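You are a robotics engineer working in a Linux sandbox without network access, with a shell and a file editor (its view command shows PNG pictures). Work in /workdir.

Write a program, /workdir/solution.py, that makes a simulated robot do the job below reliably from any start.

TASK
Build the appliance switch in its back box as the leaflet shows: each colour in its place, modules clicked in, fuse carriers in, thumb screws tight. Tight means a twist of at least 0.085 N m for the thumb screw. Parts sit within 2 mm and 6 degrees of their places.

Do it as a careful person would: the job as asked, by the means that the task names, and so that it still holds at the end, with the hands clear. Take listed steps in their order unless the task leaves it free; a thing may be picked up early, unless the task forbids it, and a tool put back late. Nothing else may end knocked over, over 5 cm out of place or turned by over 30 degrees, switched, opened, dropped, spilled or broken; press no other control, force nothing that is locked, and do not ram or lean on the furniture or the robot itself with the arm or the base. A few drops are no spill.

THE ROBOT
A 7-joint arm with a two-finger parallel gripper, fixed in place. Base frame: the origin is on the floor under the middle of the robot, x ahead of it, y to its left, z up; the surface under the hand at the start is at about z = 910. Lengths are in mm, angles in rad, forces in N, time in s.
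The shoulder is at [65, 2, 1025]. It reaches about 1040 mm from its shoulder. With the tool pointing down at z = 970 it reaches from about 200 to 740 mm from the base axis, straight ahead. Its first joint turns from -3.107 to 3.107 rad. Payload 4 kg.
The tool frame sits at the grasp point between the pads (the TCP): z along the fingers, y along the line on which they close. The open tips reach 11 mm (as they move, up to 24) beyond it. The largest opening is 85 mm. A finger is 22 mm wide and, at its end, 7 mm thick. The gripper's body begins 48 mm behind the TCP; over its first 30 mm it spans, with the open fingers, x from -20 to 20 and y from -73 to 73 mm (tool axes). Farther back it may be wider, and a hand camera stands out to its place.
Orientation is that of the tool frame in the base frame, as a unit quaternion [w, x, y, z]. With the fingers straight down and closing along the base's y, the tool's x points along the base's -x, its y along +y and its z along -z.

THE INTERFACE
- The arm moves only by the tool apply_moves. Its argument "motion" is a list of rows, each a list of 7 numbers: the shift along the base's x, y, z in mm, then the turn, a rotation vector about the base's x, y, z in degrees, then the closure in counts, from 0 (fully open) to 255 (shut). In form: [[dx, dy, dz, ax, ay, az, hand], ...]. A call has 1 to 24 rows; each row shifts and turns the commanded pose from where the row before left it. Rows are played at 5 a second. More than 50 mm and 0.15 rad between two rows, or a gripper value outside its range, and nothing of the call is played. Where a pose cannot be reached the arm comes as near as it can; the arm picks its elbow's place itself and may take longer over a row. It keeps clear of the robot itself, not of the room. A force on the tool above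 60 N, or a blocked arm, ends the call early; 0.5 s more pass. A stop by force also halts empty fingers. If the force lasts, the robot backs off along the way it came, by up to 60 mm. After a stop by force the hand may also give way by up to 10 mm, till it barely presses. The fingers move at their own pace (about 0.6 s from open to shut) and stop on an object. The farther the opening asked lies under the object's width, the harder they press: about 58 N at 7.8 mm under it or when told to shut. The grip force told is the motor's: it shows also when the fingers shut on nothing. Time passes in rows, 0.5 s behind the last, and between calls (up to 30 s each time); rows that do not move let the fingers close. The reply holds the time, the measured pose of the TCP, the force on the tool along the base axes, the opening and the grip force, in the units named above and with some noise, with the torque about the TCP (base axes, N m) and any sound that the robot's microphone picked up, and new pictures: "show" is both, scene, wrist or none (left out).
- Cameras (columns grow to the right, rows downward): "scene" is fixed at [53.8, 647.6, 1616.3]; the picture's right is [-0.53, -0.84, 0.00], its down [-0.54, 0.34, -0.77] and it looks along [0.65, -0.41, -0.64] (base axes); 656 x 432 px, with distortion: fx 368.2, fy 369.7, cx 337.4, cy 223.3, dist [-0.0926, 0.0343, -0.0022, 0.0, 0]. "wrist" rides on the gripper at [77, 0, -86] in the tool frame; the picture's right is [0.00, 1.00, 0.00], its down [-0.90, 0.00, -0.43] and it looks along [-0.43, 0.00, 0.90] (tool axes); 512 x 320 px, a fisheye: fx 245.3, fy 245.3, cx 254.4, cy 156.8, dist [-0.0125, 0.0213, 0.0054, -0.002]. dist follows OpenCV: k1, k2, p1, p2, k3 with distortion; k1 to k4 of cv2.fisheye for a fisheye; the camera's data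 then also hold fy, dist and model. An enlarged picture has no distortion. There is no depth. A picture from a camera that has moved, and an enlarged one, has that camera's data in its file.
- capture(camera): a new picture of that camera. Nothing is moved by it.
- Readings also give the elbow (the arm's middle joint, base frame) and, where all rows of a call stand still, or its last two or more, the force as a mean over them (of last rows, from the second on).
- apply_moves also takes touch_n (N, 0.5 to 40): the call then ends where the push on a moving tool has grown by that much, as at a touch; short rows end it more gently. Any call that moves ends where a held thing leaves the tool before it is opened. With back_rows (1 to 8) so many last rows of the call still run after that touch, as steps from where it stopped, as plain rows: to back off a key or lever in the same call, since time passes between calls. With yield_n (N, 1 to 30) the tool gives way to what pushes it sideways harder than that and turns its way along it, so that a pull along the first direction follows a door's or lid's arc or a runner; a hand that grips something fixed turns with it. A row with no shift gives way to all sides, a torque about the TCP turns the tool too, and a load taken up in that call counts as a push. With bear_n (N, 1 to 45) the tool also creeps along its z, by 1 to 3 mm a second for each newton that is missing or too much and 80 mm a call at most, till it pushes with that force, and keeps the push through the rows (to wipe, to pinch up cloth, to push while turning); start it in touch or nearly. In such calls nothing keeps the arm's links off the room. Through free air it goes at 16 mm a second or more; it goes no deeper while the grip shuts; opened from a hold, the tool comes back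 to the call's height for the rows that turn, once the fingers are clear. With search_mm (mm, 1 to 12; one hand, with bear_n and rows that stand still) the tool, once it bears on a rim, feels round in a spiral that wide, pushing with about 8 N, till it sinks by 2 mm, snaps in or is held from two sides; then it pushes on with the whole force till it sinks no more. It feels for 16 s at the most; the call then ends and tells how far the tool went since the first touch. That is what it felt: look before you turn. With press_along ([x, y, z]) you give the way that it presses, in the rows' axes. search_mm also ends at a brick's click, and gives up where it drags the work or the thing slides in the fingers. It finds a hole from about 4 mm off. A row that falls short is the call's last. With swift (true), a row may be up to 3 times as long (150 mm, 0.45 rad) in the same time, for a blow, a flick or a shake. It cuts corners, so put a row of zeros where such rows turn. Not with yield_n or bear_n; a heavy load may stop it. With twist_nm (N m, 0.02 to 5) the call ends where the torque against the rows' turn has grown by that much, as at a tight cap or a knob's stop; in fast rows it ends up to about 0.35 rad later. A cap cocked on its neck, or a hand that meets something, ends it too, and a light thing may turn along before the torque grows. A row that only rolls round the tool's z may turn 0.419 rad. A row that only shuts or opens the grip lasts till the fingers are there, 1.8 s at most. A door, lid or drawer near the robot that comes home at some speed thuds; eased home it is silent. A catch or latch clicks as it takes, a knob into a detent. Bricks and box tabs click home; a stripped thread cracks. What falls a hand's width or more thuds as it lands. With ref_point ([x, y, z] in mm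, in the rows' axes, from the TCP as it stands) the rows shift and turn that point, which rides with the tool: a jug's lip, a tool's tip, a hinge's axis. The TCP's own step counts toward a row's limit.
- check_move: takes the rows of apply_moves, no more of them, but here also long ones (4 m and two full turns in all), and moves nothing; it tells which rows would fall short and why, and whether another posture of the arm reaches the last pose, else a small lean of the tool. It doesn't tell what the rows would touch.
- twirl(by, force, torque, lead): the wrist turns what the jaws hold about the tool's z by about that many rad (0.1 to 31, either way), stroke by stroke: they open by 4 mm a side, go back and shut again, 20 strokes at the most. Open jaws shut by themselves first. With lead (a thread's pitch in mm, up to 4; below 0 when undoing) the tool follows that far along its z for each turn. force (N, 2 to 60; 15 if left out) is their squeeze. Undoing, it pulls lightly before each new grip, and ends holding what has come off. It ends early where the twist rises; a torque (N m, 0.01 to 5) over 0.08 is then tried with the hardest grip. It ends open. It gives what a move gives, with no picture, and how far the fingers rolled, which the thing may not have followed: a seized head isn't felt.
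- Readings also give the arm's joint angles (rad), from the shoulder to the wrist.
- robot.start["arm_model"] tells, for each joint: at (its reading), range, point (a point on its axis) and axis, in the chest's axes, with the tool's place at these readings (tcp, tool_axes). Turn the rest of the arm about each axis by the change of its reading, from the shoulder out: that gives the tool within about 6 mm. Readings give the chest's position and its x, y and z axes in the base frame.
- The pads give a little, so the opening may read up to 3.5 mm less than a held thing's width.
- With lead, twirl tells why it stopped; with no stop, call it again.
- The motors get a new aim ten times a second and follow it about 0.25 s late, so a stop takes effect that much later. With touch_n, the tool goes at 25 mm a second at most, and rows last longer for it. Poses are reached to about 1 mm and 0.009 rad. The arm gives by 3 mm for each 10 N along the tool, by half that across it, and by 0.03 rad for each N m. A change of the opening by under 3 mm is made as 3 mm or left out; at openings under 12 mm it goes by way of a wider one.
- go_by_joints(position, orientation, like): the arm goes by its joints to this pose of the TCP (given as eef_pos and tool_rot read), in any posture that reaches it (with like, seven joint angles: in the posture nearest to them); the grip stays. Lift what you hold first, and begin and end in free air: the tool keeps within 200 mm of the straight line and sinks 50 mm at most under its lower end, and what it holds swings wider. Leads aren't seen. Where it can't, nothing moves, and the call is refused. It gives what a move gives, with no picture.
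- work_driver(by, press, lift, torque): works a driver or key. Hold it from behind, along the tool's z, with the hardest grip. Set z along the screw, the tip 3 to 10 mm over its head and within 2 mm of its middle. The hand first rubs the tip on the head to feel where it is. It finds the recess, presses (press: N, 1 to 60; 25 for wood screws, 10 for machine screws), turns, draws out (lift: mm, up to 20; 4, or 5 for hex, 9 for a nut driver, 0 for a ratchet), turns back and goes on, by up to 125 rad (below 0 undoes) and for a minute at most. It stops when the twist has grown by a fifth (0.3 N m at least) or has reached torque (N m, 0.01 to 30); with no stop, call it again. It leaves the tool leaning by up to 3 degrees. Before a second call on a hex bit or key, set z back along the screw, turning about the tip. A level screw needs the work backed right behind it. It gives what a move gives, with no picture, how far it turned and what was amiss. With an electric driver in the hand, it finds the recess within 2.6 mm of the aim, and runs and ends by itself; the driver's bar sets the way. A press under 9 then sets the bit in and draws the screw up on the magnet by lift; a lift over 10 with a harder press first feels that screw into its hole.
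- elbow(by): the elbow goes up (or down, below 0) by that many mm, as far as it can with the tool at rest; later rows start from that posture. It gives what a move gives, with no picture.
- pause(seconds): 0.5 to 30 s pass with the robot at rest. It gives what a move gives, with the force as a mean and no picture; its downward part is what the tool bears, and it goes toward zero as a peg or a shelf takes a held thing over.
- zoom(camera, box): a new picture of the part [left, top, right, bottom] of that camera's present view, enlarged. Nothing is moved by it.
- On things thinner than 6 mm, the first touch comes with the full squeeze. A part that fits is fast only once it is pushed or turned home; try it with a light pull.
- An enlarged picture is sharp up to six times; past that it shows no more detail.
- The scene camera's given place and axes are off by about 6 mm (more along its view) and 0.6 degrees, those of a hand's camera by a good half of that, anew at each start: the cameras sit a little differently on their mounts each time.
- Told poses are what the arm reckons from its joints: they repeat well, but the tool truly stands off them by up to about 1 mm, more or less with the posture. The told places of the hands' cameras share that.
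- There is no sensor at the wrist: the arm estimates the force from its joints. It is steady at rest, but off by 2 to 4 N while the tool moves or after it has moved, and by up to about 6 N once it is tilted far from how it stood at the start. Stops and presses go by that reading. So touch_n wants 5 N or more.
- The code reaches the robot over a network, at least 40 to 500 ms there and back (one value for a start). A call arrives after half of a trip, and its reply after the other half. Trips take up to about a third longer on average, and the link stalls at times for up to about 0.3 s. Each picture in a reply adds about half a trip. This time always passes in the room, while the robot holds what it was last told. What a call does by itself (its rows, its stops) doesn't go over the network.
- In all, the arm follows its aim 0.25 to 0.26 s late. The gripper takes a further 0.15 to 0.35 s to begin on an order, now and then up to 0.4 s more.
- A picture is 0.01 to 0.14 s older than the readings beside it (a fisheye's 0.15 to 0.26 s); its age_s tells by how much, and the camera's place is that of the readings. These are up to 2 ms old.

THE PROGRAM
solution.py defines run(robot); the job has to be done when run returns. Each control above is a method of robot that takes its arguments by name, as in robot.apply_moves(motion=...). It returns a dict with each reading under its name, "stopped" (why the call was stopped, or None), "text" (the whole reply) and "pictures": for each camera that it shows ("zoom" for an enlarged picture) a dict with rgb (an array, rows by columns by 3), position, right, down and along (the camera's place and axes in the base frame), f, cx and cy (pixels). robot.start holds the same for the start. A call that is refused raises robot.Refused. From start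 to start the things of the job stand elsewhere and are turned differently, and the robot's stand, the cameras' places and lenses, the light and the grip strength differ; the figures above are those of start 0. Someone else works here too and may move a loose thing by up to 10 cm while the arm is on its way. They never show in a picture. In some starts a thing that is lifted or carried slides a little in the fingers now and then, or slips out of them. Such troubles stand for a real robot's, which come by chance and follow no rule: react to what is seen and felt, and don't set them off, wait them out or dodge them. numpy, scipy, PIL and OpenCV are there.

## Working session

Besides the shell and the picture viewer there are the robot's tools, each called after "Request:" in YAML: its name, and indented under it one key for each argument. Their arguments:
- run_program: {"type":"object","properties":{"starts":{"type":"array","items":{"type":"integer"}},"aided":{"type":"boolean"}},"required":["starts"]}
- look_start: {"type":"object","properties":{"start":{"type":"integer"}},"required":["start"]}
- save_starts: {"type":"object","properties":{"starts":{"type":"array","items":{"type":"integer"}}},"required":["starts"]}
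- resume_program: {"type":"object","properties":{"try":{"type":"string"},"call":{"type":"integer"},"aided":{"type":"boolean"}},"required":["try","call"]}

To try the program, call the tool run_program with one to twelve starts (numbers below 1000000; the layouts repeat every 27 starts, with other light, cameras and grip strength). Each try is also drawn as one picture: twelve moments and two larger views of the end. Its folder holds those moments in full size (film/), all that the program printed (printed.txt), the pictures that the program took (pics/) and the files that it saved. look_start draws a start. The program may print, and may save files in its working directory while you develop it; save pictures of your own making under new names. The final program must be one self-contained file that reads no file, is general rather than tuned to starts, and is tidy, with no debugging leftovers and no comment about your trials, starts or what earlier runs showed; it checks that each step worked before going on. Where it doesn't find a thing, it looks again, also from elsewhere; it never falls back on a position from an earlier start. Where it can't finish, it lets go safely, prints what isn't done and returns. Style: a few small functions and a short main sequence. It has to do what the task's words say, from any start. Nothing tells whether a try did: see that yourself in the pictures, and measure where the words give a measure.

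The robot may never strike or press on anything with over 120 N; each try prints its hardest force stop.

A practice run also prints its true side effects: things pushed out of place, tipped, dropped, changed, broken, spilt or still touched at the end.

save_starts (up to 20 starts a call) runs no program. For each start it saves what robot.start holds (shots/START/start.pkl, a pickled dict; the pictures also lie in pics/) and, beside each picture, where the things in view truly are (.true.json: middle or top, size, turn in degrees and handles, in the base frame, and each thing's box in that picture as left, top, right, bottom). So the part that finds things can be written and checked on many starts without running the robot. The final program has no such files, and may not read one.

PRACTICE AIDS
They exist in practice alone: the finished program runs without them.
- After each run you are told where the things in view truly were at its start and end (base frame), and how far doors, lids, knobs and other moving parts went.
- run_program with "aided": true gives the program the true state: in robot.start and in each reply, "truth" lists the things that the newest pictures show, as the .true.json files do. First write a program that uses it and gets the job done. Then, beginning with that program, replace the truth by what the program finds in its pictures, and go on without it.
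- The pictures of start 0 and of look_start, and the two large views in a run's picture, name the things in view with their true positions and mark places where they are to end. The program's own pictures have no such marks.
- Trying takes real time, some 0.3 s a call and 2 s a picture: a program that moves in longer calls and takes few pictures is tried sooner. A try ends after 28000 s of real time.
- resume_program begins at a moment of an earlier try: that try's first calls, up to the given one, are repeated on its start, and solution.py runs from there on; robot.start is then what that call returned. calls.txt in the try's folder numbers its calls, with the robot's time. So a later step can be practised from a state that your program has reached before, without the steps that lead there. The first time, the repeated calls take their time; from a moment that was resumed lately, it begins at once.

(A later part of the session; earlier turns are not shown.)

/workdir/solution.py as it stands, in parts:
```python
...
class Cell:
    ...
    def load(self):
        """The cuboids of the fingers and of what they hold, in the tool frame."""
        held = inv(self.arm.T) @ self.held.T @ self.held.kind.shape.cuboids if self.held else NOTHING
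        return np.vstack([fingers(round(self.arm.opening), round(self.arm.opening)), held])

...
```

```bash
cd /workdir; ls runs/007_start0 runs/009_start0 | head -30; for r in 007 009 010 011 012; do echo == $r; ls runs/${r}_start0/*.py 2>/dev/null; done; awk '/^def run/,0' runs/007_start0/solution.py | head -70; echo; cut -c1-230 runs/007_start0/log.txt 2>/dev/null | head -50
```

```text
runs/007_start0:
calls.txt
film
film.png
log.txt
pics
printed.txt
solution.py

runs/009_start0:
calls.txt
film
film.png
log.txt
pics
printed.txt
solution.py
== 007
runs/007_start0/solution.py
== 009
runs/009_start0/solution.py
== 010
runs/010_start0/solution.py
== 011
runs/011_start0/solution.py
== 012
runs/012_start0/solution.py
def run(robot):
    a=Arm(robot); B=shift(478.5,100.5,910)@turn(Z,-90)
    G=aimed([420,170,1060],-Z,-Y); a.swing(G); st(a,'swing',G)
    for k in range(2): a.play([a.T]); st(a,'zero',G)
    for k in range(3): a.go(shift(.4,0,0)@a.T); st(a,'x+.4',G)
    for k in range(3): a.go(G); st(a,'fix',G)
    # table touch at several openings
    for w in (0,33,61):
        a.asked=w; G=aimed([370,200,910+tip_reach(w)+8],-Z,-Y); a.go(raised(G,20)); a.go(G); a.play([a.T]*2); st(a,'above',G)
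        a.go(raised(G,-14),step=1,touch_n=5); st(a,'touch %d tip %.1f'%(w,tip_reach(w)))
        if w==0:
            a.read(robot.pause(seconds=.5)); st(a,'pause')
            for k in range(2): a.go(raised(a.T,-3)); st(a,'push3')
            a.play([a.T]*2); st(a,'zero')
            a.play([a.T]*5,bear_n=30); st(a,'bear30')
            a.play([a.T]*2); st(a,'zero')
        a.go(raised(G,40))
    # frame
    F=shift(455.3,-43.6,910)@turn(Z,7); g=aimed([0,0,1.5+tip_reach(61)],-Z,X)
    if leeway(F@g)<leeway(F@turn(Z,180)@g): F=F@turn(Z,180)
    a.go(raised(a.T,40)); a.asked=72; a.travel(raised(F@g,80)); st(a,'over frame',raised(F@g,80))
    a.go(raised(F@g,10)); a.go(F@g); st(a,'down',F@g); a.grip(0); st(a,'grip',F@g)
    g=inv(F)@a.T
    a.go(raised(a.T,80)); r=zoom(a,a.T[:3,3],150); L(tr(r,'frame'))
    D=B@shift(0,-31,40.3)
    if leeway(D@g)<leeway(D@turn(Z,180)@g): D=D@turn(Z,180)
    a.travel(raised(D@g,35)); st(a,'over box',raised(D@g,35)); a.go(raised(D@g,13)); a.go(raised(D@g,13)); st(a,'over box',raised(D@g,13))
    r=zoom(a,D[:3,3],150); L(tr(r,'frame'))
    a.play([a.T]*8,bear_n=10,search_mm=3); st(a,'search',D@g)
    a.grip(70); st(a,'open'); a.go(raised(a.T,70)); r=zoom(a,D[:3,3],120); L(tr(r,'frame'))
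    # yellow module
    M=shift(406.7,346.8,921.8)@turn(Z,-31)@turn(Y,-84); L('axis',M[:3,2])
    best=None
    for s in (1,-1):
        z=-np.array([np.sin(np.radians(45)),0,np.cos(np.radians(45))]); g=aimed(np.array([0,0,0.])+z*(3-tip_reach(42)),z,s*Y); L(s,leeway(M@g),joints_for(M@g))
        if best is None or leeway(M@g)>leeway(M@best): best=g
    g=best; a.asked=54; a.travel(raised(M@g@shift(0,0,-50),50)); a.go(M@g@shift(0,0,-50)); zoom(a,M[:3,3],70)
    a.go(M@g); st(a,'down',M@g); a.grip(0); st(a,'grip',M@g); g=inv(M)@a.T; a.go(raised(a.T,60)); r=zoom(a,carry(a.T@inv(g),[0,0,0]),80); L(tr(r,'yellow'))
    U=max((shift(407,345,932)@turn(Z,y) for y in range(0,360,10)),key=lambda U:min(leeway(U@g),leeway(U@aimed([0,0,26],-Z,g[:3,1].round()))))
    L(untwist(U),leeway(U@g)); a.travel(raised(U@g,40)); a.go(raised(U@g,6)); a.go(raised(U@g,-4),step=2,touch_n=5); st(a,'set',U@g)
    a.grip(54); a.go(a.T@shift(0,0,-50)); r=zoom(a,U[:3,3],70); L(tr(r,'yellow'))
    g=aimed([0,0,3+tip_reach(32)],-Z,g[:3,1].round()); a.asked=46; a.travel(raised(U@g,50)); zoom(a,U[:3,3],70); a.go(raised(U@g,15)); a.go(U@g); st(a,'down',U@g); a.grip(0); st(a,'grip',U@g)
    g=inv(U)@a.T; a.go(raised(a.T,90)); r=zoom(a,carry(a.T@inv(g),[0,0,0]),80); L(tr(r,'yellow'))
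    D=B@shift(14,-31,48.3)
    if leeway(D@g)<leeway(D@turn(Z,180)@g): D=D@turn(Z,180)
    a.travel(raised(D@g,60)); a.go(raised(D@g,28)); a.go(raised(D@g,28)); st(a,'over',raised(D@g,28)); r=zoom(a,carry(D,[0,0,10]),120); L(tr(r,'yellow'))
    a.go(raised(D@g,-3),step=2,touch_n=6); st(a,'touch',D@g)
    for f in (10,20,30,40):
        a.play([a.T]*6,bear_n=f); st(a,'bear%d'%f,D@g)
    a.go(raised(D@g,0)); st(a,'relax',D@g)
    a.go(raised(a.T,2)); st(a,'pull',D@g)
    a.grip(42); a.go(raised(a.T,60)); r=zoom(a,D[:3,3],100); L(tr(r,'yellow'),tr(r,'frame'))
    L(a.reply['text']); a.read(robot.elbow(by=100)); L(a.reply['text'])

swing t 9.6 [419.8, 169.6, 1060.2] F [-0.3, 1.3, 0.9]  op 85.1 0.0 [-0.2   0.4  -0.2  -0.11  0.11 -0.11]  
zero t 10.4 [419.7, 169.6, 1060.3] F [-0.1, 1.2, 0.7] [-0.26, 1.21, 0.86] op 85.1 0.1 [-0.3   0.4  -0.3  -0.11  0.11 -0.11]  
zero t 11.1 [419.7, 169.6, 1060.3] F [-0.3, 1.2, 1.0] [-0.26, 1.19, 0.86] op 85.1 0.0 [-0.3   0.4  -0.3  -0.11  0.11 -0.11]  
x+.4 t 11.9 [420.4, 170.6, 1060.2] F [-0.2, 0.5, 0.6]  op 85.1 0.1 [ 0.4  -0.6  -0.2  -0.11  0.11 -0.11]  
x+.4 t 12.6 [421.1, 170.0, 1060.5] F [-0.2, 0.8, 0.3]  op 85.1 0.0 [ 1.1   0.   -0.5  -0.11  0.11 -0.11]  
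x+.4 t 13.4 [421.1, 170.1, 1060.4] F [-0.1, 0.9, 0.5]  op 85.1 0.1 [ 1.1  -0.1  -0.4  -0.11  0.11 -0.11]  
fix t 14.2 [420.3, 170.7, 1059.2] F [0.1, 0.5, 0.5]  op 85.1 0.0 [ 0.3  -0.7   0.8  -0.11  0.11 -0.11]  
fix t 14.9 [419.6, 169.6, 1060.5] F [0.2, 0.7, 0.0]  op 85.1 0.0 [-0.4   0.4  -0.5   0.23 -0.34  0.34]  
fix t 15.7 [419.9, 169.6, 1060.2] F [0.1, 1.1, 0.8]  op 85.1 0.0 [-0.1   0.4  -0.2  -0.11  0.11 -0.11]  
above t 19.1 [370.7, 199.6, 943.7] F [1.1, 0.3, 1.4] [1.14, 0.3, 1.49] op 0.0 46.1 [ 0.7   0.4  -0.76  0.   -0.34  0.  ]  
touch 0 tip 24.9 t 22.1 [371.2, 199.6, 933.8] F [1.1, 0.0, 1.8]  op 0.0 46.0  stopped in row 12: the force on the tool changed by as much as was asked; the commanded pose now lies on the row's line, as far along as the tool got st
pause t 23.1 [371.3, 199.6, 933.8] F [0.9, 0.1, 1.1] [1.0, 0.07, 1.56] op 0.0 46.2   
push3 t 23.9 [371.2, 199.6, 933.7] F [-0.7, -1.0, 7.8]  op 0.0 46.8   
push3 t 24.7 [371.2, 199.6, 933.7] F [-2.0, -1.9, 14.1]  op 0.0 46.1   
zero t 25.6 [371.2, 199.6, 933.7] F [-2.1, -2.0, 14.2] [-2.07, -1.79, 14.26] op 0.0 46.3   
bear30 t 27.2 [371.1, 199.6, 933.7] F [-5.1, -3.9, 29.3] [-4.92, -3.81, 28.15] op 0.0 46.5   
zero t 28.1 [371.1, 199.6, 933.7] F [-4.7, -3.8, 29.4] [-5.14, -3.92, 29.38] op 0.0 46.7   
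above t 32.1 [369.9, 199.8, 941.8] F [0.4, 0.3, 2.7] [0.17, 0.23, 2.66] op 32.9 0.0 [-0.1   0.2   0.16  0.23  0.11  0.  ]  
touch 33 tip 24.0 t 35.0 [370.5, 200.0, 933.4] F [0.6, 0.2, 3.1]  op 32.9 0.1  stopped in row 12: the force on the tool changed by as much as was asked; the commanded pose now lies on the row's line, as far along as the tool got s
above t 38.9 [369.1, 199.9, 937.7] F [1.1, 0.3, 0.4] [1.02, 0.04, 0.32] op 60.7 0.1 [-0.9   0.1  -0.6  -0.11  0.    0.  ]  
touch 61 tip 19.1 t 41.9 [370.5, 200.0, 928.8] F [-0.1, 0.1, 1.8]  op 60.7 0.0  stopped in row 12: the force on the tool changed by as much as was asked; the commanded pose now lies on the row's line, as far along as the tool got 
over frame t 46.8 [455.2, -43.7, 1009.7] F [-0.6, 0.5, 0.4]  op 72.0 0.1 [-0.09 -0.11  0.9  -0.41  0.06 -0.29]  
down t 48.5 [455.3, -44.4, 930.6] F [-0.6, 0.0, 0.7]  op 72.0 0.1 [-0.79 -0.1  -0.    0.25 -0.07 -0.13]  
grip t 50.4 [455.4, -44.0, 931.0] F [-0.5, 0.6, 0.1] [-0.65, 0.41, 0.36] op 60.7 57.1 [-0.41  0.05 -0.4  -0.01  0.16  0.03]  
[([456.0, -44.0, 994.0], 7.0, 0), ([606.0, 0.0, 914.0], -119.0, 0)]
over box t 54.5 [446.2, 100.2, 1005.8] F [1.2, -0.9, -0.2]  op 60.7 57.2 [-0.89  0.25  0.5  -0.1  -0.16 -0.37]  
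over box t 56.1 [447.5, 100.0, 985.4] F [0.3, -0.3, 0.4]  op 60.7 57.7 [ 0.41  0.45 -1.1   0.35 -0.05 -0.03]  
[([447.0, 100.0, 968.0], -90.0, 0), ([606.0, 0.0, 914.0], -119.0, 0)]
search t 74.0 [447.4, 100.3, 971.7] F [-1.3, -1.9, 8.6] [0.71, -0.08, 6.76] op 60.7 58.3 [ 0.31  0.15 -0.4   0.58 -0.05 -0.14]  the tool went since the first touch: [-0.1, -0.2, -1.1]
open t 75.5 [447.2, 100.3, 971.7] F [1.0, 0.7, -0.5] [0.86, 0.74, -0.44] op 70.4 0.0   
[([447.0, 100.0, 956.0], -90.0, 0), ([606.0, 0.0, 914.0], -119.0, 0)]
axis [-0.85  0.51  0.1 ]
1 0.7804677802156403 [1.21 0.6  0.   1.64 0.74 1.17 0.99]
-1 0.7029136495875945 [ 1.21  0.6   0.    1.64  0.74  1.17 -2.15]
down t 83.0 [396.4, 352.7, 937.3] F [-0.9, -0.6, 1.0]  op 54.5 0.1 [-0.53 -0.25  0.32 -0.17 -0.02 -0.04]  
grip t 84.7 [396.4, 352.6, 937.3] F [-0.6, -0.4, 0.9] [-0.59, -0.49, 1.01] op 42.1 58.0 [-0.57 -0.33  0.35 -0.18  0.01 -0.07]  
[([408.0, 345.0, 983.0], -33.0, 84)]
[407. 345. 932.   0.   0. 160.] 0.6261173004662746
set t 93.4 [394.0, 350.2, 944.9] F [0.3, -0.1, 1.5]  op 42.1 57.6 [-0.2  -0.11  0.46  0.23  0.23  0.18] stopped in row 6: the force on the tool changed by as much as was asked; the commanded pose now lies on the row's line, as far
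[([406.0, 346.0, 930.0], 160.0, 0)]
down t 99.2 [406.9, 344.8, 959.5] F [1.0, 1.0, 1.5]  op 46.5 0.0 [-0.03  0.22 -0.44  0.13  0.09 -0.3 ]  
grip t 100.8 [407.1, 344.6, 959.5] F [1.5, 1.5, 1.3] [1.47, 1.64, 1.39] op 32.0 57.9 [ 0.23  0.34 -0.44  0.25  0.07 -0.3 ]  
[([405.0, 345.0, 1020.0], 160.0, 1)]
over t 107.0 [447.9, 86.6, 1013.5] F [0.8, 0.9, 0.3]  op 32.0 57.8 [-0.13  0.06  0.3  -0.   -0.15 -0.18]  
[([448.0, 86.0, 984.0], -89.0, 1)]
touch t 109.5 [448.5, 86.4, 1001.8] F [1.2, -0.2, 1.4]  op 32.0 57.6 [ -0.31   0.59 -16.    -0.    -0.15  -0.18] stopped in row 9: the force on the tool changed by as much as was asked; the commanded pose now lies on the row's lin
bear10 t 111.2 [448.2, 86.8, 997.2] F [1.2, -0.9, 4.2] [0.32, -0.82, 6.26] op 32.0 57.8 [  0.08   0.31 -11.4   -0.08  -0.24  -0.18]  
bear20 t 113.0 [448.3, 86.5, 993.2] F [-3.3, -0.9, 19.4] [-2.63, -0.99, 16.49] op 32.0 57.6 [-0.22  0.43 -7.4  -0.08 -0.24 -0.1 ]  
bear30 t 114.7 [448.2, 86.4, 987.6] F [-4.1, -2.9, 30.6] [-3.37, -2.32, 25.45] op 32.0 57.7 [-0.33  0.35 -1.8  -0.25 -0.07 -0.02]  heard: snap
bear40 t 116.5 [448.1, 86.2, 987.2] F [-7.4, -3.9, 40.6] [-7.13, -3.75, 38.76] op 32.0 58.0 [-0.53  0.25 -1.4  -0.65 -0.16 -0.1 ]  
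```

```bash
cd /workdir; for r in 010 011 012 013; do echo == $r; awk '/^def run/,0' runs/${r}_start0/solution.py | grep -n -i "twirl" | cut -c1-260; grep -i -E "twirl|roll|stroke" runs/${r}_start0/log.txt | cut -c1-420 | head -8; done; python3 -c "
import json;j=json.load(open('/workdir/shots/0/pics/000_scene.true.json'));j=j if isinstance(j,list) else j['things'];print([t for t in j if 'red' in t['name']])"
```

```text
== 010
== 011
== 012
9:        a.read(robot.twirl(by=12.5,force=15,torque=0.12,lead=0.8)); st(a,'twirl',G); r=zoom(a,carry(B,[60.3,0,70]),60); L(tr(r,'screw'))
twirl t 304.6 [477.9, 39.2, 1005.5] F [1.2, 0.4, 1.3] [1.24, 0.64, 0.93] op 21.6 0.1 [-0.4   0.5   0.   -0.23 -0.46 -2.75]  fingers rolled: 12.497 | strokes: 6
twirl t 363.0 [478.4, 39.3, 1003.7] F [0.4, 1.3, 1.1] [0.55, 1.22, 1.02] op 21.6 0.1 [ 0.1   0.4   1.8  -0.46 -0.57 -6.19]  fingers rolled: 12.497 | strokes: 6
twirl t 414.7 [478.4, 39.6, 1001.8] F [0.3, 0.0, 2.0] [0.34, -0.21, 1.66] op 21.6 0.0 [  0.1    0.1    3.7   -1.88  -0.   170.23]  fingers rolled: 12.497 | strokes: 5
== 013
4:        a.read(robot.twirl(by=12.5,force=15,torque=0.12,lead=0.8)); st(a,'twirl',G); L(a.reply['text']); L({k:v for k,v in a.reply.items() if k not in ('truth','text','pictures')}); r=zoom(a,carry(B,[60.3,0,70]),60); L(tr(r,'screw'))
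twirl t 426.4 [478.5, 39.0, 1001.9] F [1.2, 0.3, 0.3] [1.22, 0.21, 0.38] op 21.6 0.1 [-0.01 -0.51 -0.1  -0.12 -0.12 11.93] STOP fingers rolled: 0.035 | strokes: 2 | stopped: the twist at the wrist rose to the torque asked for
fingers rolled: 0.035
strokes: 2
{'stopped': 'the twist at the wrist rose to the torque asked for', 't': 426.4, 'eef_pos': [478.5, 39.0, 1001.9], 'tool_rot': [-0.01, 0.019, 1.0, 0.0], 'wrist_force': [1.2, 0.3, 0.3], 'mean force': [1.22, 0.21, 0.38], 'moment': [0.01, 0.12, 0.02], 'opening': 21.6, 'grip_force': 0.1, 'joint angles': [0.836, 0.48, 1.127, 1.641, -0.44, 1.33, -2.815], 'elbow': [200.1, 142.0, 1394.9], 'chest position': [-0.0, 0.3, 1024.7],
twirl t 447.4 [478.3, 39.0, 1002.2] F [1.1, 0.0, -0.3] [1.06, -0.1, -0.24] op 21.6 0.0 [   0.19   -0.48   -0.4     0.16   -0.32 -158.31] STOP fingers rolled: 0.035 | strokes: 2 | stopped: the twist at the wrist rose to the torque asked for
fingers rolled: 0.035
strokes: 2
{'stopped': 'the twist at the wrist rose to the torque asked for', 't': 447.4, 'eef_pos': [478.3, 39.0, 1002.2], 'tool_rot': [0.0, 0.995, -0.104, -0.01], 'wrist_force': [1.1, 0.0, -0.3], 'mean force': [1.06, -0.1, -0.24], 'moment': [0.02, 0.17, 0.13], 'opening': 21.6, 'grip_force': 0.0, 'joint angles': [0.368, 0.326, 0.382, 1.628, -0.129, 1.232, -0.166], 'elbow': [189.9, 44.0, 1423.0], 'chest position': [-0.0, 0.3, 1
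[{'name': 'red switch module', 'centre': [395.0, 443.0, 923.0], 'size': [26.0, 42.0, 40.0], 'yaw': -43.0, 'tilt': 84, 'foot_top_z': [908.0, 938.0], 'box': [322, 343, 342, 367]}]
```

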